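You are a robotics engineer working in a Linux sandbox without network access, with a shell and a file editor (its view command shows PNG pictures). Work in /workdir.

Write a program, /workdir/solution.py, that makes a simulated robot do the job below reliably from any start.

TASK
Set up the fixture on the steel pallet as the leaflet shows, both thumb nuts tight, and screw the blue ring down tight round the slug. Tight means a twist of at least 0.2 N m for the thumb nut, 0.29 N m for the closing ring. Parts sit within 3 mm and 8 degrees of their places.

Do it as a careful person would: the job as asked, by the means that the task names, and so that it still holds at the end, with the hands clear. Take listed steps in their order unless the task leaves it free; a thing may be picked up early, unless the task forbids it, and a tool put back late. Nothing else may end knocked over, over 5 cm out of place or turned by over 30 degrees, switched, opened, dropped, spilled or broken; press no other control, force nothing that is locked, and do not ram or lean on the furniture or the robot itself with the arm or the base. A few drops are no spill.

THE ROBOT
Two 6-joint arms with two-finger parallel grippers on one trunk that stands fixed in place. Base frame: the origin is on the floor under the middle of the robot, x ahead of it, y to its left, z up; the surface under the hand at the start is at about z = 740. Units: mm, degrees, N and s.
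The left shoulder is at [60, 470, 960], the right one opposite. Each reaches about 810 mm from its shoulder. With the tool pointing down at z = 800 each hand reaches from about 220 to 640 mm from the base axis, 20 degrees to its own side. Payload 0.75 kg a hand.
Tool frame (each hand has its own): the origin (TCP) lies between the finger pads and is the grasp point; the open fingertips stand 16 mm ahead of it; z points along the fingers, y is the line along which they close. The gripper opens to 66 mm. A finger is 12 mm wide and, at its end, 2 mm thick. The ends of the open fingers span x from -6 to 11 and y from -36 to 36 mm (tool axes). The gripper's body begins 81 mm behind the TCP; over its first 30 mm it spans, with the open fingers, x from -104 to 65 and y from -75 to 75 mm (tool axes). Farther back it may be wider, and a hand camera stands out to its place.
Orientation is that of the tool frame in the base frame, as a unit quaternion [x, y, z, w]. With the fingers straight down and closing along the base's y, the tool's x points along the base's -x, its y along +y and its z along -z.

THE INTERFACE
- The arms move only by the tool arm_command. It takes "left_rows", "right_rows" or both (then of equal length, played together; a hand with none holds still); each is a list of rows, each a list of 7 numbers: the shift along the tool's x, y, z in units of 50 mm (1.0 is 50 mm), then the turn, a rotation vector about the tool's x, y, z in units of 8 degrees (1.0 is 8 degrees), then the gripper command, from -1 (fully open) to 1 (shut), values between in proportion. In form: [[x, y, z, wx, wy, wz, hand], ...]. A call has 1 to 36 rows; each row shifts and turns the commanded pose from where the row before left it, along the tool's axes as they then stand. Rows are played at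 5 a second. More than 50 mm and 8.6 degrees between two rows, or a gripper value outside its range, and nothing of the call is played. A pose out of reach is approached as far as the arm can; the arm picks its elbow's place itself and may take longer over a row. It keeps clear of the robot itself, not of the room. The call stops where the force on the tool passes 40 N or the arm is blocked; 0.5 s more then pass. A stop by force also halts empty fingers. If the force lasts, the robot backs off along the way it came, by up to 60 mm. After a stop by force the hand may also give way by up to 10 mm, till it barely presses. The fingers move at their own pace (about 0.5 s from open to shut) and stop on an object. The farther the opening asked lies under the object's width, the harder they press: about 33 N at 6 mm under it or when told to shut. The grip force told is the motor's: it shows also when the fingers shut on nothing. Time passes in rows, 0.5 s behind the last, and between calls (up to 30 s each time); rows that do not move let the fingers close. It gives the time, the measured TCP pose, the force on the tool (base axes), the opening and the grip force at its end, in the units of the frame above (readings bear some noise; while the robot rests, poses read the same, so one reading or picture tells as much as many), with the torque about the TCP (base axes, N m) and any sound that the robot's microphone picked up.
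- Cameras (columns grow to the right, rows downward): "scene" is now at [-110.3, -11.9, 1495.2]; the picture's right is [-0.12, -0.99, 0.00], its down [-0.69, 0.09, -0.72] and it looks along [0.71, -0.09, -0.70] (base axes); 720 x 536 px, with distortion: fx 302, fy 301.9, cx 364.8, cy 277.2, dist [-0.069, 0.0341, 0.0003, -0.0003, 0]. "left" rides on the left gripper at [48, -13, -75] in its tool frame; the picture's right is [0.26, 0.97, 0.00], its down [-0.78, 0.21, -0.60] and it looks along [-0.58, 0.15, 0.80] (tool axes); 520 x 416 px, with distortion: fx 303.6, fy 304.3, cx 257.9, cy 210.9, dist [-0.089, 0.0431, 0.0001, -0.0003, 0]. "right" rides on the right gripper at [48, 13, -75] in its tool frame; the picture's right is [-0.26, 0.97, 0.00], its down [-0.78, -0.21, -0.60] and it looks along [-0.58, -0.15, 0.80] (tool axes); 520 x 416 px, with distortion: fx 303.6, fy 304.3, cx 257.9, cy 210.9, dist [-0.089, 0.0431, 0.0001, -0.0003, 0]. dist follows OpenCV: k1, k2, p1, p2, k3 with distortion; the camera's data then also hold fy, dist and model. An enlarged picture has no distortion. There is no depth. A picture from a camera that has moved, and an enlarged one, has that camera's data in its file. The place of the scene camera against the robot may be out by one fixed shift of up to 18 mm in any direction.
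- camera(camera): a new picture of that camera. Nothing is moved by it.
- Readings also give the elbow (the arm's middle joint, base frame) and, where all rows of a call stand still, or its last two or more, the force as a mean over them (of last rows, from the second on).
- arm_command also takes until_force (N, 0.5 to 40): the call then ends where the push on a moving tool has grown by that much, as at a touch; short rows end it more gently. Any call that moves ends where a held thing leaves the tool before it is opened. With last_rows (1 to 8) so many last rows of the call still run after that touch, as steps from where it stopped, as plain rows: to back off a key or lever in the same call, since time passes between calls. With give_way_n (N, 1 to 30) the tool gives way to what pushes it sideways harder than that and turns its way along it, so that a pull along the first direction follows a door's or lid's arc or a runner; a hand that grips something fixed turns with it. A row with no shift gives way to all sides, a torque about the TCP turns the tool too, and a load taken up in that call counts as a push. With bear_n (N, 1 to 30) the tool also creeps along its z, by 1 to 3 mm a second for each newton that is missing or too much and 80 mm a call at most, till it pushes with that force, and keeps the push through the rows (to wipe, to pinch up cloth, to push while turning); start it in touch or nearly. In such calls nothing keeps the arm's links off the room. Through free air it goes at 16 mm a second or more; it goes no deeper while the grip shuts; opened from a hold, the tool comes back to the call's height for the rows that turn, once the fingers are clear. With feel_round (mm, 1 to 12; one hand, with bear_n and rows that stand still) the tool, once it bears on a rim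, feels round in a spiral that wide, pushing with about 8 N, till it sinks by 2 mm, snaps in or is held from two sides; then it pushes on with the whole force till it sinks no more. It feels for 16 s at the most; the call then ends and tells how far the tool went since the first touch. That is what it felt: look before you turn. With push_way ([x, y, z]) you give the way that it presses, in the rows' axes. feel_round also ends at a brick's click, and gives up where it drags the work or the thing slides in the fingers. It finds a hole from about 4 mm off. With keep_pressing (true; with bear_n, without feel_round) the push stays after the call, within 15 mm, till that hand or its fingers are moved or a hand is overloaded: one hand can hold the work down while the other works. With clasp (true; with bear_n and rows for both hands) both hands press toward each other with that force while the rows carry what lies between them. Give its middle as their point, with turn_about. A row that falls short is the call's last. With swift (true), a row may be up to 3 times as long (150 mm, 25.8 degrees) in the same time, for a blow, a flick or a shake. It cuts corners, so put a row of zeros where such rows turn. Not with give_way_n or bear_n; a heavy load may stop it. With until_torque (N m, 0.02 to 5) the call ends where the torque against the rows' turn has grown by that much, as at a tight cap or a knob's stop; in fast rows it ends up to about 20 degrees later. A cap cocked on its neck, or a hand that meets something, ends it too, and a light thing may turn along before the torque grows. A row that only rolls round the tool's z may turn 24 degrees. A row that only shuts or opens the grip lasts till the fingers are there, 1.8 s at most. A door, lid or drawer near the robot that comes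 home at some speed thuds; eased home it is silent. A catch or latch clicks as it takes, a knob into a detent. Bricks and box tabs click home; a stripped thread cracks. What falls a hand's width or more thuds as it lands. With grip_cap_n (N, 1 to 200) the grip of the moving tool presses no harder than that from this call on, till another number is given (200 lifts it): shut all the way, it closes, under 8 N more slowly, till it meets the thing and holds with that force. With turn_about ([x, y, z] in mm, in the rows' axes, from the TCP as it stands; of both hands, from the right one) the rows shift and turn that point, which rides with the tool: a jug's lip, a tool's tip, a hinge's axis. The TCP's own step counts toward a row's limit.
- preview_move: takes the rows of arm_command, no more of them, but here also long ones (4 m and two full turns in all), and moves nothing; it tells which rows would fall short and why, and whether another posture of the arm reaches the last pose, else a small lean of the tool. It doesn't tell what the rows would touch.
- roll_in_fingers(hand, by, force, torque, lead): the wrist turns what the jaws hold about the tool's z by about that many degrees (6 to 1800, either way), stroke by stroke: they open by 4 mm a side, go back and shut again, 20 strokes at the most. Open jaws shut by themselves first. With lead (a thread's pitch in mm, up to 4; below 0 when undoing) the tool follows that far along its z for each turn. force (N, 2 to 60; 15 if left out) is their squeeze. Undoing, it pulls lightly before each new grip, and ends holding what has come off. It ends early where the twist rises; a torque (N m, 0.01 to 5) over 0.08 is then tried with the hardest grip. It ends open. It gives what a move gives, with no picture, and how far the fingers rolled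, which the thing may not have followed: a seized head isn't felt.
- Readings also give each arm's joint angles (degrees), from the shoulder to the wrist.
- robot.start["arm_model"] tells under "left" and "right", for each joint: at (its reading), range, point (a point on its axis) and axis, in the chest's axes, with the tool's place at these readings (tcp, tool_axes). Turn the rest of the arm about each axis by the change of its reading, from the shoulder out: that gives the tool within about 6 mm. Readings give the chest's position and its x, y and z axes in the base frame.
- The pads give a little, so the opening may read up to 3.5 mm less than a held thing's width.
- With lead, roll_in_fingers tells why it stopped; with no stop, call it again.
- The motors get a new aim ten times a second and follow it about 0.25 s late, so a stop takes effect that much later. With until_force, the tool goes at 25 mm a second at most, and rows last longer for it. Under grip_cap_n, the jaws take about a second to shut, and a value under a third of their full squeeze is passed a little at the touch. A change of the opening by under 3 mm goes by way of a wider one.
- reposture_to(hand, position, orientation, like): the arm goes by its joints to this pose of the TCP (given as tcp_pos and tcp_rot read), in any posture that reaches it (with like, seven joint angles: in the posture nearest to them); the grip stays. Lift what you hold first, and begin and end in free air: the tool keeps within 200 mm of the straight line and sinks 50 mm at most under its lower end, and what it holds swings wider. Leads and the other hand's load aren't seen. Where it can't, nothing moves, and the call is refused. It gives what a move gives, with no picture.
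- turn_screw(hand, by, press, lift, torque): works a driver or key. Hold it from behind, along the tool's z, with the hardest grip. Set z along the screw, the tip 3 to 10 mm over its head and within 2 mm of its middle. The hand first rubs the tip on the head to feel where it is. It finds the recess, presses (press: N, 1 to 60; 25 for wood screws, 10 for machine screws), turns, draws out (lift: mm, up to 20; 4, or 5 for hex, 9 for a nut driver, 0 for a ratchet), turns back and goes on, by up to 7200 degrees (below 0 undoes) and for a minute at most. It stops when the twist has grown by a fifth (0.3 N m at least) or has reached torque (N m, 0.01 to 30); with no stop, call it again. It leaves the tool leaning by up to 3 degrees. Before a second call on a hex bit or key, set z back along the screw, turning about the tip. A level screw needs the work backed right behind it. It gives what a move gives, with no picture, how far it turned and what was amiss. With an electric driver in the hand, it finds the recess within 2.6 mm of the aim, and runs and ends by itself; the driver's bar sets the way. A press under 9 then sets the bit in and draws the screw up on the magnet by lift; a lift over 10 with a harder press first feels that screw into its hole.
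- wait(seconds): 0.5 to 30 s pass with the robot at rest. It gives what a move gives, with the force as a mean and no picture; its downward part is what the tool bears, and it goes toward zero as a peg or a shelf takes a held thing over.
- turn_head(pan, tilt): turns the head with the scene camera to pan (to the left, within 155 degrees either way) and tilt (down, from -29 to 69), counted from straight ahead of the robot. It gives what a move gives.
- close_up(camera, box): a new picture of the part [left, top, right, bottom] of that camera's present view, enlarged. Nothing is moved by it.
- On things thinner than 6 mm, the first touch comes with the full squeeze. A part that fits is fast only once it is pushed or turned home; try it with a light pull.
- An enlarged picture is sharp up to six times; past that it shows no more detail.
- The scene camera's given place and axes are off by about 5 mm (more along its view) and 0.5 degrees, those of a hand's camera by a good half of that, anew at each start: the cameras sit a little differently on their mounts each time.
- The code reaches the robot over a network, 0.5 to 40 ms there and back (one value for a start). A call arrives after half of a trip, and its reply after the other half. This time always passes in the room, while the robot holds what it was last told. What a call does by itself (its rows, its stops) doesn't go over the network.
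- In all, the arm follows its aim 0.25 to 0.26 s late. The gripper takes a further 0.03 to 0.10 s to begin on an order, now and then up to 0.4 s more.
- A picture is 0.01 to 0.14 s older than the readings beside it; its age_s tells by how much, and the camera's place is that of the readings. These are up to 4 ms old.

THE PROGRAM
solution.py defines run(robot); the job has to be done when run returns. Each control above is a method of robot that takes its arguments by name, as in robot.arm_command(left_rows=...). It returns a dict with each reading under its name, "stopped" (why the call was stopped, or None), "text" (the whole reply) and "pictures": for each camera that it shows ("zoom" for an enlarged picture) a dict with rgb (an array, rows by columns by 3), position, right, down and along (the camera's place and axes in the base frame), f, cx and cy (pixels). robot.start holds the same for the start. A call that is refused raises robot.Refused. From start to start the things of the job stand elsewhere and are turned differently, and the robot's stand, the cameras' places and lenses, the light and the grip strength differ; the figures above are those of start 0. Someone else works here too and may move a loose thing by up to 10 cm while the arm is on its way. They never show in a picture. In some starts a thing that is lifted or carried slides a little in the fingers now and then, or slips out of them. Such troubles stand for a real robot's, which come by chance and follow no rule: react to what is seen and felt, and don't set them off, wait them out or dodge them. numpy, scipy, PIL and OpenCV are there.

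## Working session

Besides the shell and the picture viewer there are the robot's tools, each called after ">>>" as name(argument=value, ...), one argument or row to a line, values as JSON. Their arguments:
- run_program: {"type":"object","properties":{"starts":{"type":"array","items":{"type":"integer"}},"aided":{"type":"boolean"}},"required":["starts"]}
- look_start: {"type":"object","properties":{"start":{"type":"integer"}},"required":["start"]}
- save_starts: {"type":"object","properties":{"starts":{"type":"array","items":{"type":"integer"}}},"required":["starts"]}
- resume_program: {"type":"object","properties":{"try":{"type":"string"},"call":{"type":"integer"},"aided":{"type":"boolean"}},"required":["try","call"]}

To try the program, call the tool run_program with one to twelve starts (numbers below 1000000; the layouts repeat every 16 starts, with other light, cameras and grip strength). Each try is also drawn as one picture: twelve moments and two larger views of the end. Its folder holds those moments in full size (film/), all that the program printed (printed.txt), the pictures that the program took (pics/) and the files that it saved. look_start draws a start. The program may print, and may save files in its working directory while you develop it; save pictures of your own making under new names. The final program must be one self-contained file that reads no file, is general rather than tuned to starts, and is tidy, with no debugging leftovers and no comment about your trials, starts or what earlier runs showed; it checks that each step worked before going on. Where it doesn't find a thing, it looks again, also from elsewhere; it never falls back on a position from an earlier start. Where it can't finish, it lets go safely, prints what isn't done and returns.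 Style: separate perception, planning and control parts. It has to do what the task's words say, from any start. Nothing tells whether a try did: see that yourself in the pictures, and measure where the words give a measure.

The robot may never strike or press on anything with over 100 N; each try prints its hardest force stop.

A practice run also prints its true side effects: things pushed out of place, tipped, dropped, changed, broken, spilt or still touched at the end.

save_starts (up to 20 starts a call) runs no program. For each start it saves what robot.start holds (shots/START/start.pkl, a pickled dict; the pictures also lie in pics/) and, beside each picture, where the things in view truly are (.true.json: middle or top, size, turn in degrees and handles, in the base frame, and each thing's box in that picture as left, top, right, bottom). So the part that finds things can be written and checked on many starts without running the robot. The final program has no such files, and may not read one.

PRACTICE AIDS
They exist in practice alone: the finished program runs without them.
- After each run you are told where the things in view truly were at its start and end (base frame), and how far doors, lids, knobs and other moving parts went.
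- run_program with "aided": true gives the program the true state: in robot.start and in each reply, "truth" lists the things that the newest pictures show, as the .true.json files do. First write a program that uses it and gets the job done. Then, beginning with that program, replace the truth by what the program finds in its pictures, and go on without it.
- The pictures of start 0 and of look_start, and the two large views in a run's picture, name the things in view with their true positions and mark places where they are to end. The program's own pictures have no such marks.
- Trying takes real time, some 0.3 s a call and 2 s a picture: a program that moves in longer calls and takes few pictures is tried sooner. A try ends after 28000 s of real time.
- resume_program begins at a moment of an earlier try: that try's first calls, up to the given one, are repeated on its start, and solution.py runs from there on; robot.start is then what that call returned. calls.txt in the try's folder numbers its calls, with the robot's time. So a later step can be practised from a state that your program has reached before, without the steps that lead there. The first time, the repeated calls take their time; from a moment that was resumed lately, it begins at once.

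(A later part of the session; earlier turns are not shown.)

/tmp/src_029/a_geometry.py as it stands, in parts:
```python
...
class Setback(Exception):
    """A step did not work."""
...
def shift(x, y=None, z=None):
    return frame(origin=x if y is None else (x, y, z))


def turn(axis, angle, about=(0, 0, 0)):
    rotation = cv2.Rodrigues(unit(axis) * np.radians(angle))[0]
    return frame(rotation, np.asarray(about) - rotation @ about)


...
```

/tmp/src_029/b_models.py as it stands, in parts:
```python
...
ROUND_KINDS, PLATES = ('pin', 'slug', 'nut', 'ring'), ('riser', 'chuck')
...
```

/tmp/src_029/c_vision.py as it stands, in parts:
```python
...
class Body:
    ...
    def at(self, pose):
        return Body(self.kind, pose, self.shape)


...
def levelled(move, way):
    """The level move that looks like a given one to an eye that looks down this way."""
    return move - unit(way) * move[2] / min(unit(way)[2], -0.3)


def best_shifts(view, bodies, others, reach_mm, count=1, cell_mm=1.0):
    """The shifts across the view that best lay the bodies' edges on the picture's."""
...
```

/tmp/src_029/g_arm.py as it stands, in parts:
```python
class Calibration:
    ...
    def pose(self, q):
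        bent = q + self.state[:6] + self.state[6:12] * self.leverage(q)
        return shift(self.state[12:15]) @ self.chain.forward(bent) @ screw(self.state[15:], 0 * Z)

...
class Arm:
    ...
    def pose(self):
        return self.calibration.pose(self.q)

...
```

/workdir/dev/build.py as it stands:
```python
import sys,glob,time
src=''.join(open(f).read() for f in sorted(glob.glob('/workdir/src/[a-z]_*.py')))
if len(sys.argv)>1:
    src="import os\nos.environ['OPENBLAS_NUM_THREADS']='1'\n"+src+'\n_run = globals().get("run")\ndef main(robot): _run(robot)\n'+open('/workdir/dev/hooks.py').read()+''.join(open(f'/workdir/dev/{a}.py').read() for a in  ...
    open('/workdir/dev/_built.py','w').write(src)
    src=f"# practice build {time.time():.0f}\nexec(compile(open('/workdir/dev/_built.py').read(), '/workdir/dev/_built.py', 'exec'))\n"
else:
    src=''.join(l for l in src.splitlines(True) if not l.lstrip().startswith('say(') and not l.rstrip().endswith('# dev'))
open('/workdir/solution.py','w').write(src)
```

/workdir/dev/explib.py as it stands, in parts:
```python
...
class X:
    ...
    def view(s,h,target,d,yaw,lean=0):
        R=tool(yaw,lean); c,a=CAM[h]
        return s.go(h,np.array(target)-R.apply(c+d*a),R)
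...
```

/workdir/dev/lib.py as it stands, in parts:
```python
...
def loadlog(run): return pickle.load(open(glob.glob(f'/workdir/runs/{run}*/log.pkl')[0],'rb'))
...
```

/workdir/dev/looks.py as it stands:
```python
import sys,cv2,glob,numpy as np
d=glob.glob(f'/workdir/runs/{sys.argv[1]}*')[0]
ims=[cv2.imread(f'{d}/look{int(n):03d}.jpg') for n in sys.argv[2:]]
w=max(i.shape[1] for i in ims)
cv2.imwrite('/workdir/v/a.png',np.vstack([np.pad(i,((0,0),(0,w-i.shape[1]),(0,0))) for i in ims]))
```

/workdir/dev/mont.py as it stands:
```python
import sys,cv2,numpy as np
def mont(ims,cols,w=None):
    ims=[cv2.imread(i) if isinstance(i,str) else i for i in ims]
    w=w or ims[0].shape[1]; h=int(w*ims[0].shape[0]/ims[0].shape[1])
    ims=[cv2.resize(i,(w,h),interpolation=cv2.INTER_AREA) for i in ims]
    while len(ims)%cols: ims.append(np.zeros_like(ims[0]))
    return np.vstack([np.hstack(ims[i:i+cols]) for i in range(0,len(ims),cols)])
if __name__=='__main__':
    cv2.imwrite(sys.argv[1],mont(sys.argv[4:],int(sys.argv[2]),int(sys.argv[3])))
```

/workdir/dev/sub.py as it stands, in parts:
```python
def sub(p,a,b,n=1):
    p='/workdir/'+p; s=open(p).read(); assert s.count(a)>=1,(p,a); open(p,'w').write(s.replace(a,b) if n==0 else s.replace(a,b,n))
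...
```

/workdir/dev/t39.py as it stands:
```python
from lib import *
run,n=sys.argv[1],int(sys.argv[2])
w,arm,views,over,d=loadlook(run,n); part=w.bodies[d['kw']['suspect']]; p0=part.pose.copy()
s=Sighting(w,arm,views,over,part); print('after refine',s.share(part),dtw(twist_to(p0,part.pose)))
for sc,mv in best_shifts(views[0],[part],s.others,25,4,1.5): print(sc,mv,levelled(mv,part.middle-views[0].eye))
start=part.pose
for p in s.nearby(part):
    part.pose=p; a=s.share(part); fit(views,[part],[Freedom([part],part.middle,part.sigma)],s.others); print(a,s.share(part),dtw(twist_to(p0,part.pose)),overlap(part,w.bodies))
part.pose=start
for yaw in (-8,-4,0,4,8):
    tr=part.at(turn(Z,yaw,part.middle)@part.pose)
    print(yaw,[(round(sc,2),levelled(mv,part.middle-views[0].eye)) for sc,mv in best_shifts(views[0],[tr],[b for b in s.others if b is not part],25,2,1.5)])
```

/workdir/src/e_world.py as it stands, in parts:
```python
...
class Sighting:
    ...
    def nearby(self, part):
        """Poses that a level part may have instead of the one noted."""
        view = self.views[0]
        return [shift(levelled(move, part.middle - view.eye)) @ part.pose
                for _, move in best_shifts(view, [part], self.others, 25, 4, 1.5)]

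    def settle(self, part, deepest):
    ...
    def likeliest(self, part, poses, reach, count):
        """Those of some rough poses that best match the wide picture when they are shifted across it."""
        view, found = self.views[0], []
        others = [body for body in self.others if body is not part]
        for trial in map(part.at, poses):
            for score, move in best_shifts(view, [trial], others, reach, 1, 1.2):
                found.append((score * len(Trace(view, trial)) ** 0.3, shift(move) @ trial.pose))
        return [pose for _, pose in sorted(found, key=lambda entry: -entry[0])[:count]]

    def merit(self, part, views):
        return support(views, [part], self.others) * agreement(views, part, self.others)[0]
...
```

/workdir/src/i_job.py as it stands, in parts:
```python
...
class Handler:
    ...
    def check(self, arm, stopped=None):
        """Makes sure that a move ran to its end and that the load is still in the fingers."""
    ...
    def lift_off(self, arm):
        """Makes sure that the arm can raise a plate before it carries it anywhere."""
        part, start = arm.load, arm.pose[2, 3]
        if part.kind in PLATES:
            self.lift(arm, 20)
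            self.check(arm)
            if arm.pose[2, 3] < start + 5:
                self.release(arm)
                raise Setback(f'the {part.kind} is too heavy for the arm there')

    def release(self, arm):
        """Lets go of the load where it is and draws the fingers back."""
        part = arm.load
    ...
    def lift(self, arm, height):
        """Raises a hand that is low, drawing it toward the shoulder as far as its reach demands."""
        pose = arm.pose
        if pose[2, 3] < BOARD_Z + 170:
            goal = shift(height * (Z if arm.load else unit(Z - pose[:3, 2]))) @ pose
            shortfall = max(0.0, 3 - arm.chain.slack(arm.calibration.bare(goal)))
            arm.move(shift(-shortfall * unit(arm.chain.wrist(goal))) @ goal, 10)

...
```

```bash
cd /workdir && python3 - <<'E'
import sys; sys.path.insert(0,'dev')
from sub import *
sub('src/e_world.py','''        view = self.views[0]
        return [shift(levelled(move, part.middle - view.eye)) @ part.pose
                for _, move in best_shifts(view, [part], self.others, 25, 4, 1.5)]
''','''        view, found = self.views[0], []
        others = [body for body in self.others if body is not part]
        for step in [0] if part.kind in ROUND_KINDS else range(-3, 4):
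            trial = part.at(turn(Z, step * 250 / part.shape.radius, part.middle) @ part.pose)
            for score, move in best_shifts(view, [trial], others, 25, 4, 1.5):
                found.append((score, shift(levelled(move, part.middle - view.eye)) @ trial.pose))
        return [pose for _, pose in sorted(found, key=lambda entry: -entry[0])[:4]]
''')
E
cd dev && python3 t39.py 029_start68 19 | sed -n 6,9p; cd ..;  grep -n "PLAN riser" -A60 runs/029_start72/log.txt | cut -c1-200 | grep -v "CALL" | head -64
```

```text
0.41533444100850003 0.830850879193256 [ 7.75  0.18  0.04  0.01  0.09 -3.94] 0.0
0.345548083764336 0.8310770377193121 [ 7.75  0.18  0.04  0.    0.08 -3.95] 0.0
0.2875827526589069 0.490129045003985 [ 9.23  0.11  0.01  0.   -0.01 -2.02] 0.0
0.2844186356172919 0.3210653793391211 [ 8.74  1.17  0.07 -0.04 -0.01 -8.99] 0.0
22:PLAN riser left cost 6.65 lean 10 depth 3 seat False [383.53 173.59 760.55] [0.01 0.51 0.86] [364.21 -46.03 758.  ] [ 0. -0.  1.]
23-   look11 c78 t104 l d [-2.2 -5.3 -2.8  2.1  0.7 -3.6] q0.90 riser0.88 0.9s
24-   look12 c82 t107 l d [ 0.2  0.  -0.5  0.   0.1  0. ] q0.89 riser0.90 0.3s
25-   look13 c89 t119 l d [ 0.8  0.6 -2.8  0.9  0.5 -0.3] q0.87 riser0.85 hold [-0.5  0.2  0.5  0.  -0.3 -0.2] 0.7s
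26:PLAN riser right cost 1.25 lean 0 depth 3 seat True [364.59 -47.96 764.85] [ 0. -0.  1.] [ 455.9 -105.7  780. ] [ 0. -0.  1.]
27-   look14 c99 t138 r d [-0.3 -0.4  0.1 -0.1 -0.1  0. ] q0.87 riser0.89 0.5s
28-   look15 c102 t140 r d [-0.1  0.  -0.3  0.  -0.  -0. ] q0.88 riser0.92 0.2s
29-SETBACK the riser is too heavy for the arm there
30-SURVEY2 c121 7s pallet0.88 holder0.95 ring0.71 slug0.81 jaw0.78 jaw0.71 nut0.78 nut0.75 riser0.97 chuck0.79 missing []
31:PLAN riser right cost 1.27 lean 0 depth 3 seat True [362.71 -53.89 764.85] [0. 0. 1.] [ 455.7  -105.74  780.  ] [ 0. -0.  1.]
32-   look16 c124 t176 r d [0.1 0.8 0.  0.4 0.2 0.1] q0.79 riser0.86 0.5s
33-   look17 c127 t179 r d [ 0.   0.3 -0.  -0.   0.   0. ] q0.89 riser0.89 0.3s
34-   look18 c134 t192 r d [-0.3 -0.6  0.  -0.1  0.  -0.3] q0.86 riser0.94 hold [ 0.4  0.  -0.3 -0.1 -0.1 -0. ] 0.6s
35-   look19 c138 t195 r d [ 0.   0.1  0.1 -0.  -0.   0. ] q0.84 pallet0.96 riser0.94 hold [ 0.  0.  0. -0. -0. -0.] 0.6s
36-   enter riser miss 1.2 from 3.9 to -6.3 [ 0.48 -0.49] [ 0.5  0.6 -1.8]
37-   sink riser 0.4 [0.42 0.11] [ 0.1 -1.6  4.7]
38-   look20 c150 t209 r d [-0.1  0.1 -0.2 -0.  -0.   0.1] q0.80 pallet0.91 board0.96 pin0.53 pin0.71 riser0.92 0.6s
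39-   gauge 0.2 [-0.39 -0.76] 0.3 0.92
40-CHECKPOINT chuck 150
41-PLAN chuck left cost 7.35 lean -55 depth 7 seat False [623.41  93.69 773.29] [ 0.36 -0.    0.93] [ 366.39 -107.73  776.81] [ 0.18 -0.18  0.97]
42-   look21 c155 t220 l d [ 0.6 -0.1  0.1 -0.  -0.   0. ] q0.84 chuck0.85 0.5s
43-   look22 c159 t223 l d [-0.   0.1  0.   0.   0.1  0. ] q0.85 chuck0.83 0.3s
44-SETBACK the chuck is too heavy for the arm there
45-SURVEY3 c175 10s pallet0.88 holder0.95 ring0.71 jaw0.78 jaw0.71 nut0.78 nut0.75 chuck0.80 slug0.82 missing []
46-PLAN chuck left cost 3.37 lean -48 depth 7 seat False [620.09  95.66 775.25] [0.41 0.01 0.91] [586.68 110.52 758.75] [0.41 0.01 0.91]
47-   look23 c179 t259 l d [-0.4 -0.1  1.2 -0.   0.1 -0.1] q0.80 chuck0.81 0.4s
48-   look24 c183 t262 l d [-0.1  0.2 -0.4  0.   0.1  0. ] q0.78 chuck0.77 0.3s
49-PLAN chuck left cost 5.53 lean -48 depth 7 seat False [600.7  109.65 775.25] [0.41 0.01 0.91] [ 366.39 -107.73  776.81] [ 0.18 -0.18  0.97]
50-   look25 c194 t281 l d [ 0.8 -1.3  2.2  0.1 -0.5 -0.5] q0.36 chuck0.35![ 5  0 -1]t24/0 0.4s
51-PLAN chuck left cost 3.46 lean -27 depth 7 seat False [594.37 108.6  778.29] [ 0. -0.  1.] [364.21 -46.03 758.  ] [ 0. -0.  1.]
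52-   look26 c198 t291 l d [-0.1  0.1 -0.1  0.   0.   0. ] q0.81 chuck0.86 0.1s
53-   look27 c201 t294 l d [ 0.1 -0.   0.1 -0.  -0.   0. ] q0.82 chuck0.85 0.1s
54-   look28 c208 t304 l d [-0.9  3.8 -4.7  0.4  0.4  0.5] q0.71 chuck0.84 hold [-0.5  0.3  0.   0.  -0.2  0.7] 0.9s
55-PLAN chuck right cost 0.00 lean 0 depth 7 seat True [364.88 -48.09 775.9 ] [ 0. -0.  1.] [ 455.91 -105.76  794.  ] [ 0. -0.  1.]
56-   look29 c217 t321 r d [-0.3  0.1  0.2 -0.  -0.   0.1] q0.57 chuck0.25![12 24 -1]t0/0 0.3s
57-SETBACK the chuck is not where it was
58-SURVEY4 c225 5s pallet0.88 holder0.95 ring0.71 jaw0.78 nut0.78 nut0.75 slug0.82 chuck0.90 jaw0.70 missing []
59-PLAN chuck right cost 0.00 lean 0 depth 7 seat True [352.12 -73.15 775.9 ] [-0. -0.  1.] [ 455.76 -105.65  794.  ] [ 0. -0.  1.]
60-   look30 c228 t338 r d [ 0.3 -0.1 -0.2  0.1 -0.1  0. ] q0.85 chuck0.86 0.8s
61-   look31 c231 t342 r d [-0.1 -0.2 -0.2 -0.   0.   0. ] q0.85 chuck0.85 0.3s
62-   look32 c238 t349 r d [-0.3 -0.1  0.4  0.   0.  -0.1] q0.88 chuck0.87 hold [ 0.3 -0.1  0.   0.1  0.1  0.2] 0.7s
63-   look33 c242 t352 r d [-0.  0.  0. -0.  0. -0.] q0.85 pallet0.93 riser0.92 chuck0.87 hold [-0.  0. -0.  0. -0. -0.] 0.5s
64-   enter chuck miss 1.3 from 4.3 to -6.0 [0.56 1.02] [ 6.   6.5 -4.2]
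65-   sink chuck 0.6 [0.9  1.03] [0.  1.9 7. ]
66-   look34 c256 t368 r d [-0.  -0.1 -0.1 -0.  -0.   0. ] q0.86 pallet0.87 riser0.89 chuck0.87 0.6s
67-   gauge 0.2 [0.67 0.77] 0.1 0.87
68-CHECKPOINT nut 256
69-PLAN nut right cost 0.08 lean 0 depth 6.5 seat True [ 538.14 -177.51  766.66] [-0.  0.  1.] [ 456.25 -167.63  806.  ] [ 0. -0.  1.]
70-   look35 c259 t373 r d [ 0.5 -0.4 -0.8 -0.   0.1 -0. ] q0.76 nut0.74 0.2s
71-   look36 c262 t376 r d [ 0.1 -0.1 -0.3 -0.   0.  -0. ] q0.86 nut0.85 0.2s
72-   look37 c269 t382 r d [-0.8  0.7  0.7  0.  -0.   0.1] q0.87 nut0.89 hold [ 0.3 -0.  -0.1  0.5 -0.4  0. ] 0.9s
73-   look38 c273 t385 r d [ 0.   0.   0.2  0.  -0.   0. ] q0.88 nut0.89 hold [-0.  -0.1  0.   0.2 -0.  -0. ] 0.7s
74-   enter nut miss 0.9 from 3.4 to -5.7 [-0.13  0.38] [-0.1 -0.1  0.7]
75-   sink nut 9.2 [-0.42 -0.19] [-0.6 -0.5 12. ]
76-   look39 c283 t396 r d [ 0.1  0.1  0.   0.  -0.   0. ] q0.84 nut0.71 0.7s
77-   gauge 8.3 [-0.37  0.01] 0.3 0.71
78-SCREW a thumb nut right 0 300.0
79-   look40 c287 t403 r d [0.8 0.3 0.2 0.  0.2 0. ] q0.79 nut0.70 0.9s
80-   gauge 8.0 [-0.04  0.03] 0.6 0.70
81-   look41 c291 t407 r d [-0.1 -0.  -0.3 -0.   0.  -0. ] q0.81 nut0.77 0.8s
82-   gauge 7.9 [0.05 0.03] 0.4 0.77
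83-   stroke 0 143 [ 0.31  1.39 21.5 ] [2.5 1.6 0.5] 0.06 False 
84-   stroke 1 143 [ 0.13 -0.3  20.02] [-1.3 -2.   8.5] -0.02 False 
85-   look42 c303 t431 r d [ 0.1  0.   0.1 -0.  -0.  -0. ] q0.81 nut0.74 0.9s
```

```bash
cd /workdir/dev && cat > t40.py <<'E'
from lib import *
run,a,b=sys.argv[1],int(sys.argv[2]),int(sys.argv[3])
calls=open(glob.glob(f'/workdir/runs/{run}*/calls.txt')[0]).read().split('\n')
L=loadlog(run); rec=L['rec']; T=L['truth']
k=0
nums=[int(l.split()[0].rstrip(':.')) for l in calls if l.strip() and l.split()[0].rstrip(':.').isdigit() and 'close_up' not in l]
for n,(name,kw,r) in zip(nums,rec):
    if a<=n<=b:
        side='left' if 'left_rows' in kw else 'right'
        rows=np.array(kw.get(side+'_rows',[[0]*7]))
        print(n,f"t{r['t']:.1f}",side[0],len(rows),'sum',(rows[:,:3].sum(0)*50).round(1),'pos',r[side+'_tcp_pos'],'F',r[side+'_contact_force'],'w',r[side+'_gripper_width'],{k:v for k,v in kw.items() if 'rows' not in k},r['stopped'] or '')
for n,t in T:
    if a<=n<=b and len(sys.argv)>4 and sys.argv[4] in t['name']: print('truth',n,t['centre'],t['tilt'],t.get('turn'),t.get('turned'))
E
python3 t40.py 029_start72 99 112 riser; python3 t40.py 029_start72 200 217 chuck; python3 looks.py 029_start72 15 28 29
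```

```text
100 t140.4 r 9 sum [-5.6 -3.1 29. ] pos [362.2, -42.9, 782.6] F [-1.5, -3.6, -0.3] w 65.2 {} 
103 t141.8 r 3 sum [-0.2  0.1  3.3] pos [362.1, -42.0, 782.6] F [-4.1, -4.1, 2.2] w 65.1 {} 
104 t142.9 r 3 sum [0.1 0.2 1.4] pos [362.0, -41.5, 782.4] F [-4.7, -5.1, 1.1] w 65.1 {} 
105 t144.1 r 3 sum [ 0.5 -0.   1. ] pos [362.3, -41.2, 782.2] F [-3.6, -3.6, 4.2] w 65.5 {} 
106 t145.2 r 3 sum [0.6 0.3 0.6] pos [362.1, -41.3, 782.1] F [-3.5, -4.3, 3.6] w 65.3 {} 
107 t146.3 r 3 sum [0.5 0.  0.5] pos [362.2, -41.2, 782.0] F [-5.6, -5.8, 2.0] w 65.1 {} 
108 t147.7 r 3 sum [0.5 0.1 0.8] pos [361.8, -41.6, 780.9] F [-6.1, -6.3, 2.4] w 65.1 {} 
109 t149.1 r 1 sum [0. 0. 0.] pos [362.6, -41.0, 780.5] F [-4.0, -4.2, 0.4] w 55.6 {'grip_cap_n': 200} 
110 t151.1 r 7 sum [ -0.4  -0.7 -20.9] pos [360.4, -45.4, 783.5] F [-0.7, 0.2, -3.8] w 55.6 {} 
111 t151.8 r 1 sum [0.9 0.4 3.1] pos [359.9, -46.3, 784.2] F [-0.9, -1.3, -3.3] w 55.6 {} 
112 t153.0 r 1 sum [0. 0. 0.] pos [360.3, -46.1, 784.6] F [-0.6, -2.2, -1.1] w 64.7 {} 
truth 99 [360.0, -42.0, 765.0] 0 None None
truth 100 [360.0, -42.0, 765.0] 0 None None
truth 101 [360.0, -42.0, 765.0] 0 None None
truth 102 [360.0, -42.0, 765.0] 0 None None
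truth 103 [360.0, -42.0, 765.0] 0 None None
truth 104 [360.0, -42.0, 765.0] 0 None None
truth 105 [360.0, -42.0, 765.0] 0 None None
truth 106 [360.0, -42.0, 765.0] 0 None None
truth 107 [360.0, -42.0, 765.0] 0 None None
truth 108 [360.0, -42.0, 765.0] 0 None None
truth 109 [360.0, -42.0, 765.0] 0 None None
truth 110 [358.0, -47.0, 768.0] 1 None None
truth 111 [357.0, -47.0, 768.0] 1 None None
truth 112 [357.0, -47.0, 765.0] 0 None None
202 t295.1 l 3 sum [ 0.6 -0.9  2.4] pos [590.4, 116.7, 800.0] F [0.5, 0.0, -0.7] w 59.1 {} 
203 t296.5 l 1 sum [0. 0. 0.] pos [590.9, 115.9, 800.8] F [-1.8, 0.3, 0.0] w 45.2 {'grip_cap_n': 200} 
204 t298.4 l 7 sum [-11.1  -1.7 -18.2] pos [588.1, 117.5, 809.7] F [0.3, -0.9, -3.6] w 45.2 {} 
205 t303.6 l 21 sum [  25.8 -279.5   -3. ] pos [362.1, -37.2, 816.1] F [0.6, -2.6, -2.5] w 45.2 {} 
209 t306.2 l 5 sum [ 1.7 -5.1  8.5] pos [357.7, -42.7, 807.2] F [0.2, -0.2, -3.6] w 45.2 {} 
210 t307.9 l 6 sum [15.8  2.4 18.2] pos [358.3, -44.6, 802.6] F [-1.1, 1.3, 3.7] w 45.2 {} 
211 t308.6 l 1 sum [-14.8  -2.9 -13.3] pos [358.4, -44.5, 802.8] F [-1.6, 1.1, -2.8] w 45.2 {} 
212 t309.6 l 1 sum [0. 0. 0.] pos [359.1, -45.0, 803.4] F [1.2, -0.6, -1.0] w 54.0 {} 
213 t311.7 l 8 sum [ -2.5  -0.9 -32.4] pos [353.0, -34.1, 838.9] F [0.9, -0.9, -0.9] w 54.0 {} 
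214 t316.6 l 21 sum [ 214.4  451.2 -292.5] pos [330.7, 472.2, 1033.3] F [-0.7, -0.7, 2.0] w 54.0 {} 
215 t320.9 r 19 sum [-259.1  384.3  190.3] pos [363.5, -49.2, 820.9] F [-2.5, -4.4, -0.7] w 58.6 {} 
truth 200 [589.0, 115.0, 776.0] 0 None None
truth 201 [589.0, 115.0, 776.0] 0 None None
truth 202 [589.0, 115.0, 776.0] 0 None None
truth 203 [590.0, 115.0, 776.0] 0 None None
truth 204 [587.0, 117.0, 785.0] 1 None None
truth 205 [364.0, -34.0, 790.0] 2 None None
truth 206 [364.0, -34.0, 790.0] 2 None None
truth 207 [364.0, -34.0, 790.0] 2 None None
truth 208 [364.0, -34.0, 790.0] 2 None None
truth 209 [359.0, -40.0, 781.0] 1 None None
truth 210 [360.0, -42.0, 776.0] 0 None None
truth 211 [360.0, -42.0, 776.0] 1 None None
truth 212 [360.0, -42.0, 776.0] 0 None None
truth 213 [360.0, -42.0, 776.0] 0 None None
truth 214 [360.0, -42.0, 776.0] 0 None None
truth 215 [347.0, -67.0, 776.0] 0 None None
truth 216 [347.0, -67.0, 776.0] 0 None None
truth 217 [347.0, -67.0, 776.0] 0 None None
```

```bash
cd /workdir && python3 - <<'E'
import sys; sys.path.insert(0,'dev')
from sub import *
sub('src/i_job.py','''        if part.kind in PLATES:
            self.lift(arm, 20)
            self.check(arm)
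            if arm.pose[2, 3] < start + 5:
                self.release(arm)
                raise Setback(f'the {part.kind} is too heavy for the arm there')
''','''        if part.kind in PLATES:
            for _ in range(2):
                self.lift(arm, 20)
                self.check(arm)
                if arm.pose[2, 3] > start + 5:
                    return
            self.release(arm)
            raise Setback(f'the {part.kind} is too heavy for the arm there')
''')
E
cat dev/e13.py; grep -h -B3 "slipped" runs/02[4-9]*/log.txt | grep -v look | cut -c1-220 | head -60
```

```text
# forced drops, no screwing
TIME_CAP = 1500
_travel = Handler.travel; DROPPED = set(); RND = np.random.default_rng(int(os.getcwd().split('start')[-1]))
def travel(self, arm, goal):
    if arm.load and arm.load.kind not in DROPPED:
        DROPPED.add(arm.load.kind)
        if RND.random() < 0.7:
            path = self.planner.route(arm, goal); k = max(2, int(len(path) * RND.uniform(0.1, 0.75)))
            aims = arm.lead(path[:k + 2])[0]; rows = arm.rows(aims)[:36]
            for r in rows[-2:]: r[6] = 1 - 2 * min(66, arm.width + 14) / 66
            arm.link.call('arm_command', **{arm.side + '_rows': rows}); arm.aim = aims[-1]
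            say('DROP', arm.load.kind, arm.load.middle)
            arm.set_opening(0); self.check(arm)
    return _travel(self, arm, goal)
Handler.travel = travel
Turner.screw_down = lambda self: 1.0
def work(self):
    self.begin()
    for seats in self.groups:
        try: self.complete(seats)
        except Setback as e:
            say('FAILED', e); print('FAILED', e)
            if seats[0].kind not in ('pin', 'nut', 'slug'): raise
            self.clear_hands()
Job.work = work
Job.STEPS_PER_GROUP = 12
   CALL 110 arm_command {} | t: 127.6 / left joints allow a turn about the tool's z of: [180.0, -160.0] / stopped in row 14 (left hand): the held thing left the tool; the commanded pose is now the measured one
SETBACK the chuck slipped out of the fingers
--
   CALL 155 arm_command {} | t: 183.6 / left joints allow a turn about the tool's z of: [70.0, -270.0] / stopped in row 9 (left hand): the held thing left the tool; the commanded pose is now the measured one
SETBACK the nut slipped out of the fingers
--
DROP pin [360.82 -43.73 836.8 ]
SETBACK the pin slipped out of the fingers
--
DROP riser [351.15 129.87 854.1 ]
SETBACK the riser slipped out of the fingers
--
DROP chuck [435.33   3.84 860.6 ]
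SETBACK the chuck slipped out of the fingers
--
DROP jaw [ 400.85 -156.21  866.39]
SETBACK the jaw slipped out of the fingers
--
   CALL 27 arm_command {} | t: 35.2 / left joints allow a turn about the tool's z of: [150.0, -190.0] / heard: thud
DROP pin [361.97 140.56 869.55]
SETBACK the pin slipped out of the fingers
--
DROP nut [ 454.34 -105.45  832.08]
SETBACK the nut slipped out of the fingers
--
DROP jaw [408.14 -25.74 869.53]
SETBACK the jaw slipped out of the fingers
--
SETBACK the jaw slipped out of the fingers
--
   CALL 27 arm_command {} | t: 34.5 / left joints allow a turn about the tool's z of: [160.0, -190.0] / heard: thud
DROP pin [446.17 181.82 870.73]
SETBACK the pin slipped out of the fingers
--
DROP chuck [586.28 209.36 829.41]
SETBACK the chuck slipped out of the fingers
--
DROP nut [ 435.2  -198.79  835.36]
SETBACK the nut slipped out of the fingers
--
DROP slug [354.2  203.94 862.11]
SETBACK the slug slipped out of the fingers
--
   CALL 424 arm_command {} | t: 546.3 / right joints allow a turn about the tool's z of: [200.0, -140.0] / heard: thud
DROP ring [ 473.09 -231.76  879.19]
   CALL 425 arm_command {} | t: 547.4 / right joints allow a turn about the tool's z of: [200.0, -140.0] / heard: thud, thud
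SETBACK the ring slipped out of the fingers
--
   CALL 104 arm_command {} | t: 131.9 / left joints allow a turn about the tool's z of: [110.0, -230.0] / stopped in row 7 (left hand): the held thing left the tool; the commanded pose is now the measured one
SETBACK the riser slipped out of the fingers
--
DROP riser [442.5  293.05 857.63]
SETBACK the riser slipped out of the fingers
--
DROP nut [ 511.84 -103.76  842.22]
SETBACK the nut slipped out of the fingers
--
   CALL 353 arm_command {} | t: 459.5 / left joints allow a turn about the tool's z of: [240.0, -110.0] / stopped in row 8 (left hand): the held thing left the tool; the commanded pose is now the measured one
SETBACK the jaw slipped out of the fingers
--
```

```bash
cd /workdir && python3 dev/build.py e13 && cat solution.py
```

```text
# practice build 1797972983
exec(compile(open('/workdir/dev/_built.py').read(), '/workdir/dev/_built.py', 'exec'))
```

>>> run_program(
  starts=[65,71,73,74,75,76,78,79],
  aided=true,
)

```text
start 65: the program ran to its end; ended at 431 s after 345 calls; force stops 0; side effects: none; picture: runs/030_start65/film.png
truly, at the start (base frame, mm): dowel pin middle [369.0, -3.0, 778.0], turned -20.0 degrees; dowel pin middle [320.0, -109.0, 778.0], turned -105.0 degrees; riser plate middle [459.0, 202.0, 765.0], turned -99.0 degrees; chuck body middle [554.0, 88.0, 776.0], turned 96.0 degrees; soft jaw middle [450.0, -135.0, 777.0], turned -90.0 degrees; soft jaw middle [450.0, -210.0, 777.0], turned -90.0 degrees; slim aluminium slug middle [276.0, 36.0, 753.0], turned -91.0 degrees; thumb nut middle [327.0, -219.0, 766.0], turned -82.0 degrees; thumb nut middle [489.0, -199.0, 766.0], turned -169.0 degrees; closing ring middle [584.0, -204.0, 773.0], turned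 154.0 degrees; steel pallet middle [450.0, 0.0, 792.0], turned -90.0 degrees; fixture kit board middle [460.0, 0.0, 759.0], turned -90.0 degrees; knurled collet nut middle [540.0, 380.0, 752.0], turned 90.0 degrees; white banded end mill middle [559.0, 449.0, 781.0], turned -90.0 degrees; knurled collet nut middle [606.0, 380.0, 752.0], turned 90.0 degrees; yellow banded spot drill middle [607.0, 449.0, 781.0], turned -90.0 degrees
truly, at the end (base frame, mm): riser plate middle [451.0, -1.0, 787.0], turned 90.0 degrees; chuck body middle [451.0, -1.0, 812.0], turned 90.0 degrees; soft jaw middle [442.0, 0.0, 825.0], turned 90.0 degrees; soft jaw middle [477.0, -159.0, 766.0], turned -24.0 degrees; slim aluminium slug middle [276.0, 36.0, 753.0], turned -91.0 degrees; thumb nut middle [450.0, 62.0, 822.0], turned 146.0 degrees; thumb nut middle [450.0, -62.0, 822.0], turned -153.0 degrees; closing ring middle [584.0, -204.0, 773.0], turned 154.0 degrees; white banded end mill middle [559.0, 449.0, 781.0], turned -90.0 degrees; yellow collet middle [559.0, 501.0, 760.0], turned -90.0 degrees; knurled collet nut middle [540.0, 380.0, 752.0], turned 90.0 degrees; yellow banded spot drill middle [607.0, 449.0, 781.0], turned -90.0 degrees; blue collet middle [607.0, 501.0, 760.0], turned -90.0 degrees; knurled collet nut middle [606.0, 380.0, 752.0], turned 90.0 degrees; red banded ball mill middle [655.0, 449.0, 781.0], turned -90.0 degrees; red collet middle [655.0, 501.0, 760.0], turned -90.0 degrees
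Trying again, because the pin slipped out of the fingers.
Trying again, because the riser slipped out of the fingers.
Trying again, because the nut slipped out of the fingers.
Trying again, because the jaw slipped out of the fingers.
Trying again, because no hand can take the jaw.
Trying again, because no hand can take the jaw.
Trying again, because no hand can take the jaw.
Trying again, because no hand can take the jaw.
Trying again, because no hand can take the jaw.
Trying again, because no hand can take the jaw.
Trying again, because no hand can take the jaw.
Trying again, because no hand can take the jaw.
Trying again, because no hand can take the jaw.
Trying again, because no hand can take the jaw.
FAILED no hand can take the jaw
Giving up, because no hand can take the jaw.
Not done: a soft jaw is not in place; the slug is not in place; the ring is not in place.
real 554 cpu 118

start 71: the program ran to its end; ended at 545 s after 420 calls; force stops 0; side effects: none; picture: runs/030_start71/film.png
truly, at the start (base frame, mm): dowel pin middle [289.0, 209.0, 778.0], turned -47.0 degrees; dowel pin middle [288.0, 171.0, 778.0], turned -62.0 degrees; riser plate middle [403.0, 250.0, 760.0], turned 79.0 degrees; chuck body middle [508.0, 73.0, 776.0], turned 93.0 degrees; soft jaw middle [400.0, -185.0, 777.0], turned -90.0 degrees; soft jaw middle [400.0, -260.0, 777.0], turned -90.0 degrees; slim aluminium slug middle [466.0, -270.0, 787.0], turned 25.0 degrees; thumb nut middle [511.0, -337.0, 748.0], turned -120.0 degrees; thumb nut middle [585.0, -286.0, 748.0], turned 55.0 degrees; closing ring middle [572.0, -193.0, 768.0], turned 120.0 degrees; steel pallet middle [400.0, -50.0, 792.0], turned -90.0 degrees; fixture kit board middle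 [410.0, -50.0, 759.0], turned -90.0 degrees
truly, at the end (base frame, mm): dowel pin middle [400.0, -12.0, 784.0], turned -126.0 degrees; dowel pin middle [400.0, -88.0, 784.0], turned 58.0 degrees; riser plate middle [401.0, -50.0, 787.0], turned -90.0 degrees; chuck body middle [401.0, -49.0, 812.0], turned 90.0 degrees; soft jaw middle [391.0, -50.0, 825.0], turned 92.0 degrees; soft jaw middle [411.0, -50.0, 825.0], turned -90.0 degrees; slim aluminium slug middle [401.0, -49.0, 835.0], turned 12.0 degrees; thumb nut middle [400.0, 12.0, 822.0], turned -135.0 degrees; thumb nut middle [400.0, -112.0, 822.0], turned 85.0 degrees; closing ring middle [401.0, -49.0, 839.0], turned 143.0 degrees; white banded end mill middle [509.0, 399.0, 781.0], turned -90.0 degrees; yellow collet middle [509.0, 451.0, 760.0], turned -90.0 degrees; yellow banded spot drill middle [557.0, 399.0, 781.0], turned -90.0 degrees; knurled collet nut middle [490.0, 330.0, 752.0], turned 90.0 degrees; blue collet middle [557.0, 451.0, 760.0], turned -90.0 degrees; red banded ball mill middle [605.0, 399.0, 781.0], turned -90.0 degrees
Trying again, because the pin slipped out of the fingers.
Trying again, because the chuck slipped out of the fingers.
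Trying again, because the nut slipped out of the fingers.
Trying again, because the jaw slipped out of the fingers.
Trying again, because the slug slipped out of the fingers.
Trying again, because the ring slipped out of the fingers.
The fixture is set up, and both nuts and the ring are tight.
real 619 cpu 114

start 73: the program ran to its end; ended at 630 s after 453 calls; force stops 0; side effects: none; picture: runs/030_start73/film.png
truly, at the start (base frame, mm): dowel pin middle [395.0, 177.0, 778.0], turned 127.0 degrees; dowel pin middle [330.0, 141.0, 778.0], turned -80.0 degrees; riser plate middle [464.0, 268.0, 765.0], turned 139.0 degrees; chuck body middle [588.0, 126.0, 776.0], turned -84.0 degrees; soft jaw middle [450.0, -135.0, 777.0], turned -90.0 degrees; soft jaw middle [450.0, -210.0, 777.0], turned -90.0 degrees; slim aluminium slug middle [290.0, -186.0, 769.0], turned 164.0 degrees; thumb nut middle [347.0, 76.0, 766.0], turned 152.0 degrees; thumb nut middle [356.0, -248.0, 766.0], turned 75.0 degrees; closing ring middle [602.0, -143.0, 773.0], turned -105.0 degrees; steel pallet middle [450.0, 0.0, 792.0], turned -90.0 degrees; fixture kit board middle [460.0, 0.0, 759.0], turned -90.0 degrees; knurled collet nut middle [540.0, 380.0, 752.0], turned 90.0 degrees
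truly, at the end (base frame, mm): dowel pin middle [450.0, 38.0, 784.0], turned 57.0 degrees; dowel pin middle [450.0, -38.0, 784.0], turned -121.0 degrees; riser plate middle [451.0, 0.0, 787.0], turned 90.0 degrees; chuck body middle [451.0, 0.0, 812.0], turned -90.0 degrees; soft jaw middle [440.0, 0.0, 825.0], turned 89.0 degrees; soft jaw middle [460.0, 0.0, 825.0], turned -90.0 degrees; slim aluminium slug middle [450.0, 0.0, 835.0], turned 134.0 degrees; thumb nut middle [450.0, 62.0, 822.0], turned 166.0 degrees; thumb nut middle [450.0, -62.0, 822.0], turned 74.0 degrees; closing ring middle [451.0, 0.0, 839.0], turned -114.0 degrees; white banded end mill middle [559.0, 449.0, 781.0], turned -90.0 degrees; yellow collet middle [559.0, 501.0, 760.0], turned -90.0 degrees; knurled collet nut middle [540.0, 380.0, 752.0], turned 90.0 degrees; yellow banded spot drill middle [607.0, 449.0, 781.0], turned -90.0 degrees; blue collet middle [607.0, 501.0, 760.0], turned -90.0 degrees; knurled collet nut middle [606.0, 380.0, 752.0], turned 90.0 degrees
Trying again, because the pin slipped out of the fingers.
Trying again, because the riser slipped out of the fingers.
Trying again, because the chuck slipped out of the fingers.
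Trying again, because the jaw slipped out of the fingers.
Trying again, because the ring slipped out of the fingers.
The fixture is set up, and both nuts and the ring are tight.
real 714 cpu 145

start 74: the program ran to its end; ended at 616 s after 476 calls; force stops 0; side effects: none; picture: runs/030_start74/film.png
truly, at the start (base frame, mm): dowel pin middle [336.0, 259.0, 778.0], turned 87.0 degrees; dowel pin middle [322.0, 197.0, 778.0], turned -18.0 degrees; riser plate middle [448.0, 212.0, 765.0], turned -96.0 degrees; chuck body middle [548.0, 265.0, 776.0], turned -109.0 degrees; soft jaw middle [450.0, -135.0, 777.0], turned -90.0 degrees; soft jaw middle [450.0, -210.0, 777.0], turned -90.0 degrees; slim aluminium slug middle [314.0, 60.0, 787.0], turned -4.0 degrees; thumb nut middle [346.0, -39.0, 766.0], turned -118.0 degrees; thumb nut middle [638.0, -223.0, 748.0], turned 8.0 degrees; closing ring middle [622.0, -54.0, 768.0], turned 56.0 degrees; steel pallet middle [450.0, 0.0, 792.0], turned -90.0 degrees; fixture kit board middle [460.0, 0.0, 759.0], turned -90.0 degrees
truly, at the end (base frame, mm): dowel pin middle [451.0, -38.0, 784.0], turned 37.0 degrees; dowel pin middle [451.0, 39.0, 784.0], turned -57.0 degrees; riser plate middle [451.0, 0.0, 787.0], turned 90.0 degrees; chuck body middle [451.0, 1.0, 812.0], turned -90.0 degrees; soft jaw middle [460.0, 1.0, 825.0], turned -90.0 degrees; slim aluminium slug middle [451.0, 2.0, 835.0], turned -19.0 degrees; thumb nut middle [450.0, -61.0, 822.0], turned -149.0 degrees; thumb nut middle [450.0, 63.0, 822.0], turned 73.0 degrees; closing ring middle [451.0, 1.0, 839.0], turned 53.0 degrees; white banded end mill middle [559.0, 449.0, 781.0], turned -90.0 degrees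; yellow collet middle [559.0, 501.0, 760.0], turned -90.0 degrees; knurled collet nut middle [540.0, 380.0, 752.0], turned 90.0 degrees; yellow banded spot drill middle [607.0, 449.0, 781.0], turned -90.0 degrees; blue collet middle [607.0, 501.0, 760.0], turned -90.0 degrees; knurled collet nut middle [606.0, 380.0, 752.0], turned 90.0 degrees; red banded ball mill middle [655.0, 449.0, 781.0], turned -90.0 degrees
Trying again, because the riser slipped out of the fingers.
Trying again, because the chuck slipped out of the fingers.
Trying again, because the nut slipped out of the fingers.
The fixture is set up, and both nuts and the ring are tight.
real 686 cpu 117

start 75: the program ran to its end; ended at 572 s after 431 calls; force stops 0; side effects: none; picture: runs/030_start75/film.png
truly, at the start (base frame, mm): dowel pin middle [550.0, 166.0, 778.0], turned 25.0 degrees; dowel pin middle [504.0, 190.0, 778.0], turned 34.0 degrees; riser plate middle [379.0, 387.0, 765.0], turned 98.0 degrees; chuck body middle [544.0, 379.0, 776.0], turned -132.0 degrees; soft jaw middle [400.0, 15.0, 777.0], turned -90.0 degrees; soft jaw middle [400.0, -60.0, 777.0], turned -90.0 degrees; slim aluminium slug middle [365.0, 19.0, 787.0], turned -89.0 degrees; thumb nut middle [241.0, -79.0, 748.0], turned -178.0 degrees; thumb nut middle [451.0, -81.0, 766.0], turned -120.0 degrees; closing ring middle [511.0, -10.0, 773.0], turned 105.0 degrees; steel pallet middle [400.0, 150.0, 792.0], turned -90.0 degrees; fixture kit board middle [410.0, 150.0, 759.0], turned -90.0 degrees; fixture leaflet middle [728.0, 60.0, 873.0], turned -96.0 degrees
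truly, at the end (base frame, mm): dowel pin middle [401.0, 112.0, 784.0], turned -34.0 degrees; dowel pin middle [401.0, 188.0, 784.0], turned -10.0 degrees; riser plate middle [401.0, 150.0, 787.0], turned 90.0 degrees; chuck body middle [401.0, 150.0, 812.0], turned -90.0 degrees; soft jaw middle [411.0, 150.0, 825.0], turned -91.0 degrees; slim aluminium slug middle [401.0, 150.0, 835.0], turned -59.0 degrees; thumb nut middle [400.0, 212.0, 822.0], turned -27.0 degrees; thumb nut middle [400.0, 88.0, 822.0], turned -117.0 degrees; closing ring middle [401.0, 150.0, 839.0], turned 118.0 degrees; knurled collet nut middle [490.0, 530.0, 752.0], turned 90.0 degrees; white banded end mill middle [509.0, 599.0, 781.0], turned -90.0 degrees; yellow banded spot drill middle [557.0, 599.0, 781.0], turned -90.0 degrees; knurled collet nut middle [556.0, 530.0, 752.0], turned 90.0 degrees; yellow collet middle [509.0, 651.0, 760.0], turned -90.0 degrees; red banded ball mill middle [605.0, 599.0, 781.0], turned -90.0 degrees; blue collet middle [557.0, 651.0, 760.0], turned -90.0 degrees
Trying again, because the pin slipped out of the fingers.
Trying again, because the riser slipped out of the fingers.
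Trying again, because the riser is not where it was.
The fixture is set up, and both nuts and the ring are tight.
real 665 cpu 134

start 76: the program ran to its end; ended at 659 s after 402 calls; force stops 0; side effects: none; picture: runs/030_start76/film.png
truly, at the start (base frame, mm): dowel pin middle [331.0, -130.0, 778.0], turned -25.0 degrees; dowel pin middle [491.0, -65.0, 778.0], turned -136.0 degrees; riser plate middle [348.0, 244.0, 759.0], turned 18.0 degrees; chuck body middle [541.0, 44.0, 776.0], turned -179.0 degrees; soft jaw middle [400.0, -185.0, 777.0], turned -90.0 degrees; soft jaw middle [400.0, -260.0, 777.0], turned -90.0 degrees; slim aluminium slug middle [444.0, -262.0, 787.0], turned 9.0 degrees; thumb nut middle [548.0, -303.0, 766.0], turned -1.0 degrees; thumb nut middle [358.0, -273.0, 766.0], turned -159.0 degrees; closing ring middle [553.0, -99.0, 773.0], turned -121.0 degrees; steel pallet middle [400.0, -50.0, 792.0], turned -90.0 degrees; fixture kit board middle [410.0, -50.0, 759.0], turned -90.0 degrees
truly, at the end (base frame, mm): dowel pin middle [400.0, -12.0, 784.0], turned 18.0 degrees; dowel pin middle [400.0, -88.0, 784.0], turned -93.0 degrees; riser plate middle [400.0, -50.0, 787.0], turned 90.0 degrees; chuck body middle [401.0, -49.0, 812.0], turned 90.0 degrees; soft jaw middle [411.0, -49.0, 825.0], turned -90.0 degrees; soft jaw middle [425.0, -97.0, 825.0], turned -93.0 degrees; slim aluminium slug middle [444.0, -262.0, 787.0], turned 9.0 degrees; thumb nut middle [400.0, -112.0, 822.0], turned 14.0 degrees; thumb nut middle [400.0, 12.0, 822.0], turned -103.0 degrees; closing ring middle [554.0, -100.0, 773.0], turned -122.0 degrees; white banded end mill middle [509.0, 399.0, 781.0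], turned -90.0 degrees; yellow collet middle [509.0, 451.0, 760.0], turned -90.0 degrees; yellow banded spot drill middle [557.0, 399.0, 781.0], turned -90.0 degrees; knurled collet nut middle [490.0, 330.0, 752.0], turned 90.0 degrees; blue collet middle [557.0, 451.0, 760.0], turned -90.0 degrees; red banded ball mill middle [605.0, 399.0, 781.0], turned -90.0 degrees
Trying again, because the chuck body has turned too far in the fingers.
Trying again, because the chuck slipped out of the fingers.
Trying again, because the nut slipped out of the fingers.
Trying again, because the nut is not where it was.
Trying again, because the jaw slipped out of the fingers.
Trying again, because the jaw is not where it was.
Trying again, because the jaw is not where it was.
Trying again, because the jaw is not where it was.
Trying again, because no hand can take the jaw.
Trying again, because the jaw is not where it was.
Trying again, because the jaw is not where it was.
Trying again, because the jaw is not where it was.
Trying again, because the jaw is not where it was.
Trying again, because no hand can take the jaw.
Trying again, because the jaw is not where it was.
FAILED the jaw is not where it was
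Giving up, because the jaw is not where it was.
Not done: a soft jaw is not in place; the slug is not in place; the ring is not in place.
real 816 cpu 241

start 78: the program ran to its end; ended at 926 s after 647 calls; force stops 0; side effects: none; picture: runs/030_start78/film.png
truly, at the start (base frame, mm): dowel pin middle [470.0, 215.0, 778.0], turned -169.0 degrees; dowel pin middle [511.0, 215.0, 778.0], turned -15.0 degrees; riser plate middle [495.0, 315.0, 765.0], turned -27.0 degrees; chuck body middle [541.0, 16.0, 776.0], turned -97.0 degrees; soft jaw middle [400.0, -85.0, 777.0], turned -90.0 degrees; soft jaw middle [400.0, -160.0, 777.0], turned -90.0 degrees; slim aluminium slug middle [550.0, 171.0, 787.0], turned 94.0 degrees; thumb nut middle [417.0, -262.0, 748.0], turned -85.0 degrees; thumb nut middle [352.0, -160.0, 766.0], turned 86.0 degrees; closing ring middle [528.0, -173.0, 773.0], turned 92.0 degrees; steel pallet middle [400.0, 50.0, 792.0], turned -90.0 degrees; fixture kit board middle [410.0, 50.0, 759.0], turned -90.0 degrees; knurled collet nut middle [490.0, 430.0, 752.0], turned 90.0 degrees; knurled collet nut middle [556.0, 430.0, 752.0], turned 90.0 degrees; white banded end mill middle [509.0, 499.0, 781.0], turned -90.0 degrees; fixture leaflet middle [705.0, 132.0, 873.0], turned -88.0 degrees
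truly, at the end (base frame, mm): dowel pin middle [401.0, 12.0, 784.0], turned 126.0 degrees; dowel pin middle [401.0, 88.0, 784.0], turned -119.0 degrees; riser plate middle [400.0, 50.0, 787.0], turned -90.0 degrees; chuck body middle [401.0, 51.0, 812.0], turned -90.0 degrees; soft jaw middle [411.0, 51.0, 825.0], turned -90.0 degrees; slim aluminium slug middle [401.0, 50.0, 835.0], turned 52.0 degrees; thumb nut middle [400.0, 112.0, 822.0], turned -76.0 degrees; thumb nut middle [400.0, -12.0, 822.0], turned 116.0 degrees; closing ring middle [401.0, 51.0, 839.0], turned 172.0 degrees; white banded end mill middle [509.0, 499.0, 781.0], turned -90.0 degrees; knurled collet nut middle [490.0, 430.0, 752.0], turned 90.0 degrees; yellow collet middle [509.0, 551.0, 760.0], turned -90.0 degrees; yellow banded spot drill middle [557.0, 499.0, 781.0], turned -90.0 degrees; knurled collet nut middle [556.0, 430.0, 752.0], turned 90.0 degrees; blue collet middle [557.0, 551.0, 760.0], turned -90.0 degrees; red banded ball mill middle [605.0, 499.0, 781.0], turned -90.0 degrees
Trying again, because the pin slipped out of the fingers.
Trying again, because the riser slipped out of the fingers.
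Trying again, because the chuck slipped out of the fingers.
Trying again, because the nut slipped out of the fingers.
Trying again, because the nut slipped out of the fingers.
Trying again, because the jaw slipped out of the fingers.
Trying again, because the ring slipped out of the fingers.
Trying again, because the ring slipped out of the fingers.
The fixture is set up, and both nuts and the ring are tight.
real 1043 cpu 242

start 79: the program ran to its end; ended at 833 s after 435 calls; force stops 0; side effects: none; picture: runs/030_start79/film.png
truly, at the start (base frame, mm): dowel pin middle [328.0, 105.0, 778.0], turned 147.0 degrees; dowel pin middle [543.0, 86.0, 778.0], turned 111.0 degrees; riser plate middle [406.0, 192.0, 765.0], turned 90.0 degrees; chuck body middle [609.0, 257.0, 776.0], turned 105.0 degrees; soft jaw middle [450.0, -135.0, 777.0], turned -90.0 degrees; soft jaw middle [450.0, -210.0, 777.0], turned -90.0 degrees; slim aluminium slug middle [591.0, -157.0, 787.0], turned 148.0 degrees; thumb nut middle [530.0, -183.0, 766.0], turned 44.0 degrees; thumb nut middle [328.0, -152.0, 766.0], turned 10.0 degrees; closing ring middle [583.0, 20.0, 773.0], turned 59.0 degrees; steel pallet middle [450.0, 0.0, 792.0], turned -90.0 degrees; fixture kit board middle [460.0, 0.0, 759.0], turned -90.0 degrees; knurled collet nut middle [540.0, 380.0, 752.0], turned 90.0 degrees; knurled collet nut middle [606.0, 380.0, 752.0], turned 90.0 degrees; white banded end mill middle [559.0, 449.0, 781.0], turned -90.0 degrees; yellow banded spot drill middle [607.0, 449.0, 781.0], turned -90.0 degrees
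truly, at the end (base frame, mm): dowel pin middle [450.0, -38.0, 784.0], turned 110.0 degrees; riser plate middle [398.0, 5.0, 791.0], turned -171.0 degrees; chuck body middle [609.0, 257.0, 776.0], turned 105.0 degrees; soft jaw middle [450.0, -135.0, 777.0], turned -90.0 degrees; soft jaw middle [450.0, -210.0, 777.0], turned -90.0 degrees; slim aluminium slug middle [591.0, -157.0, 787.0], turned 148.0 degrees; thumb nut middle [530.0, -183.0, 766.0], turned 44.0 degrees; thumb nut middle [328.0, -152.0, 766.0], turned 10.0 degrees; closing ring middle [583.0, 20.0, 773.0], turned 59.0 degrees; white banded end mill middle [559.0, 449.0, 781.0], turned -90.0 degrees; yellow collet middle [559.0, 501.0, 760.0], turned -90.0 degrees; knurled collet nut middle [540.0, 380.0, 752.0], turned 90.0 degrees; yellow banded spot drill middle [607.0, 449.0, 781.0], turned -90.0 degrees; blue collet middle [607.0, 501.0, 760.0], turned -90.0 degrees; knurled collet nut middle [606.0, 380.0, 752.0], turned 90.0 degrees; red banded ball mill middle [655.0, 449.0, 781.0], turned -90.0 degrees
Trying again, because the riser slipped out of the fingers.
Trying again, because the riser is nowhere to be seen.
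Trying again, because the riser is nowhere to be seen.
Trying again, because the riser is nowhere to be seen.
Trying again, because the riser is nowhere to be seen.
Trying again, because the riser is nowhere to be seen.
Trying again, because the riser is nowhere to be seen.
Trying again, because the riser is nowhere to be seen.
Trying again, because the riser is nowhere to be seen.
Trying again, because the riser is nowhere to be seen.
Trying again, because the riser is nowhere to be seen.
FAILED the riser is nowhere to be seen
Giving up, because the riser is nowhere to be seen.
Not done: the riser is not in place; the chuck body is not in place; a thumb nut is not in place; a thumb nut is not in place; a soft jaw is not in place; a soft jaw is not in place; the slug is not in place; the ring is not in place.
real 989 cpu 344
```

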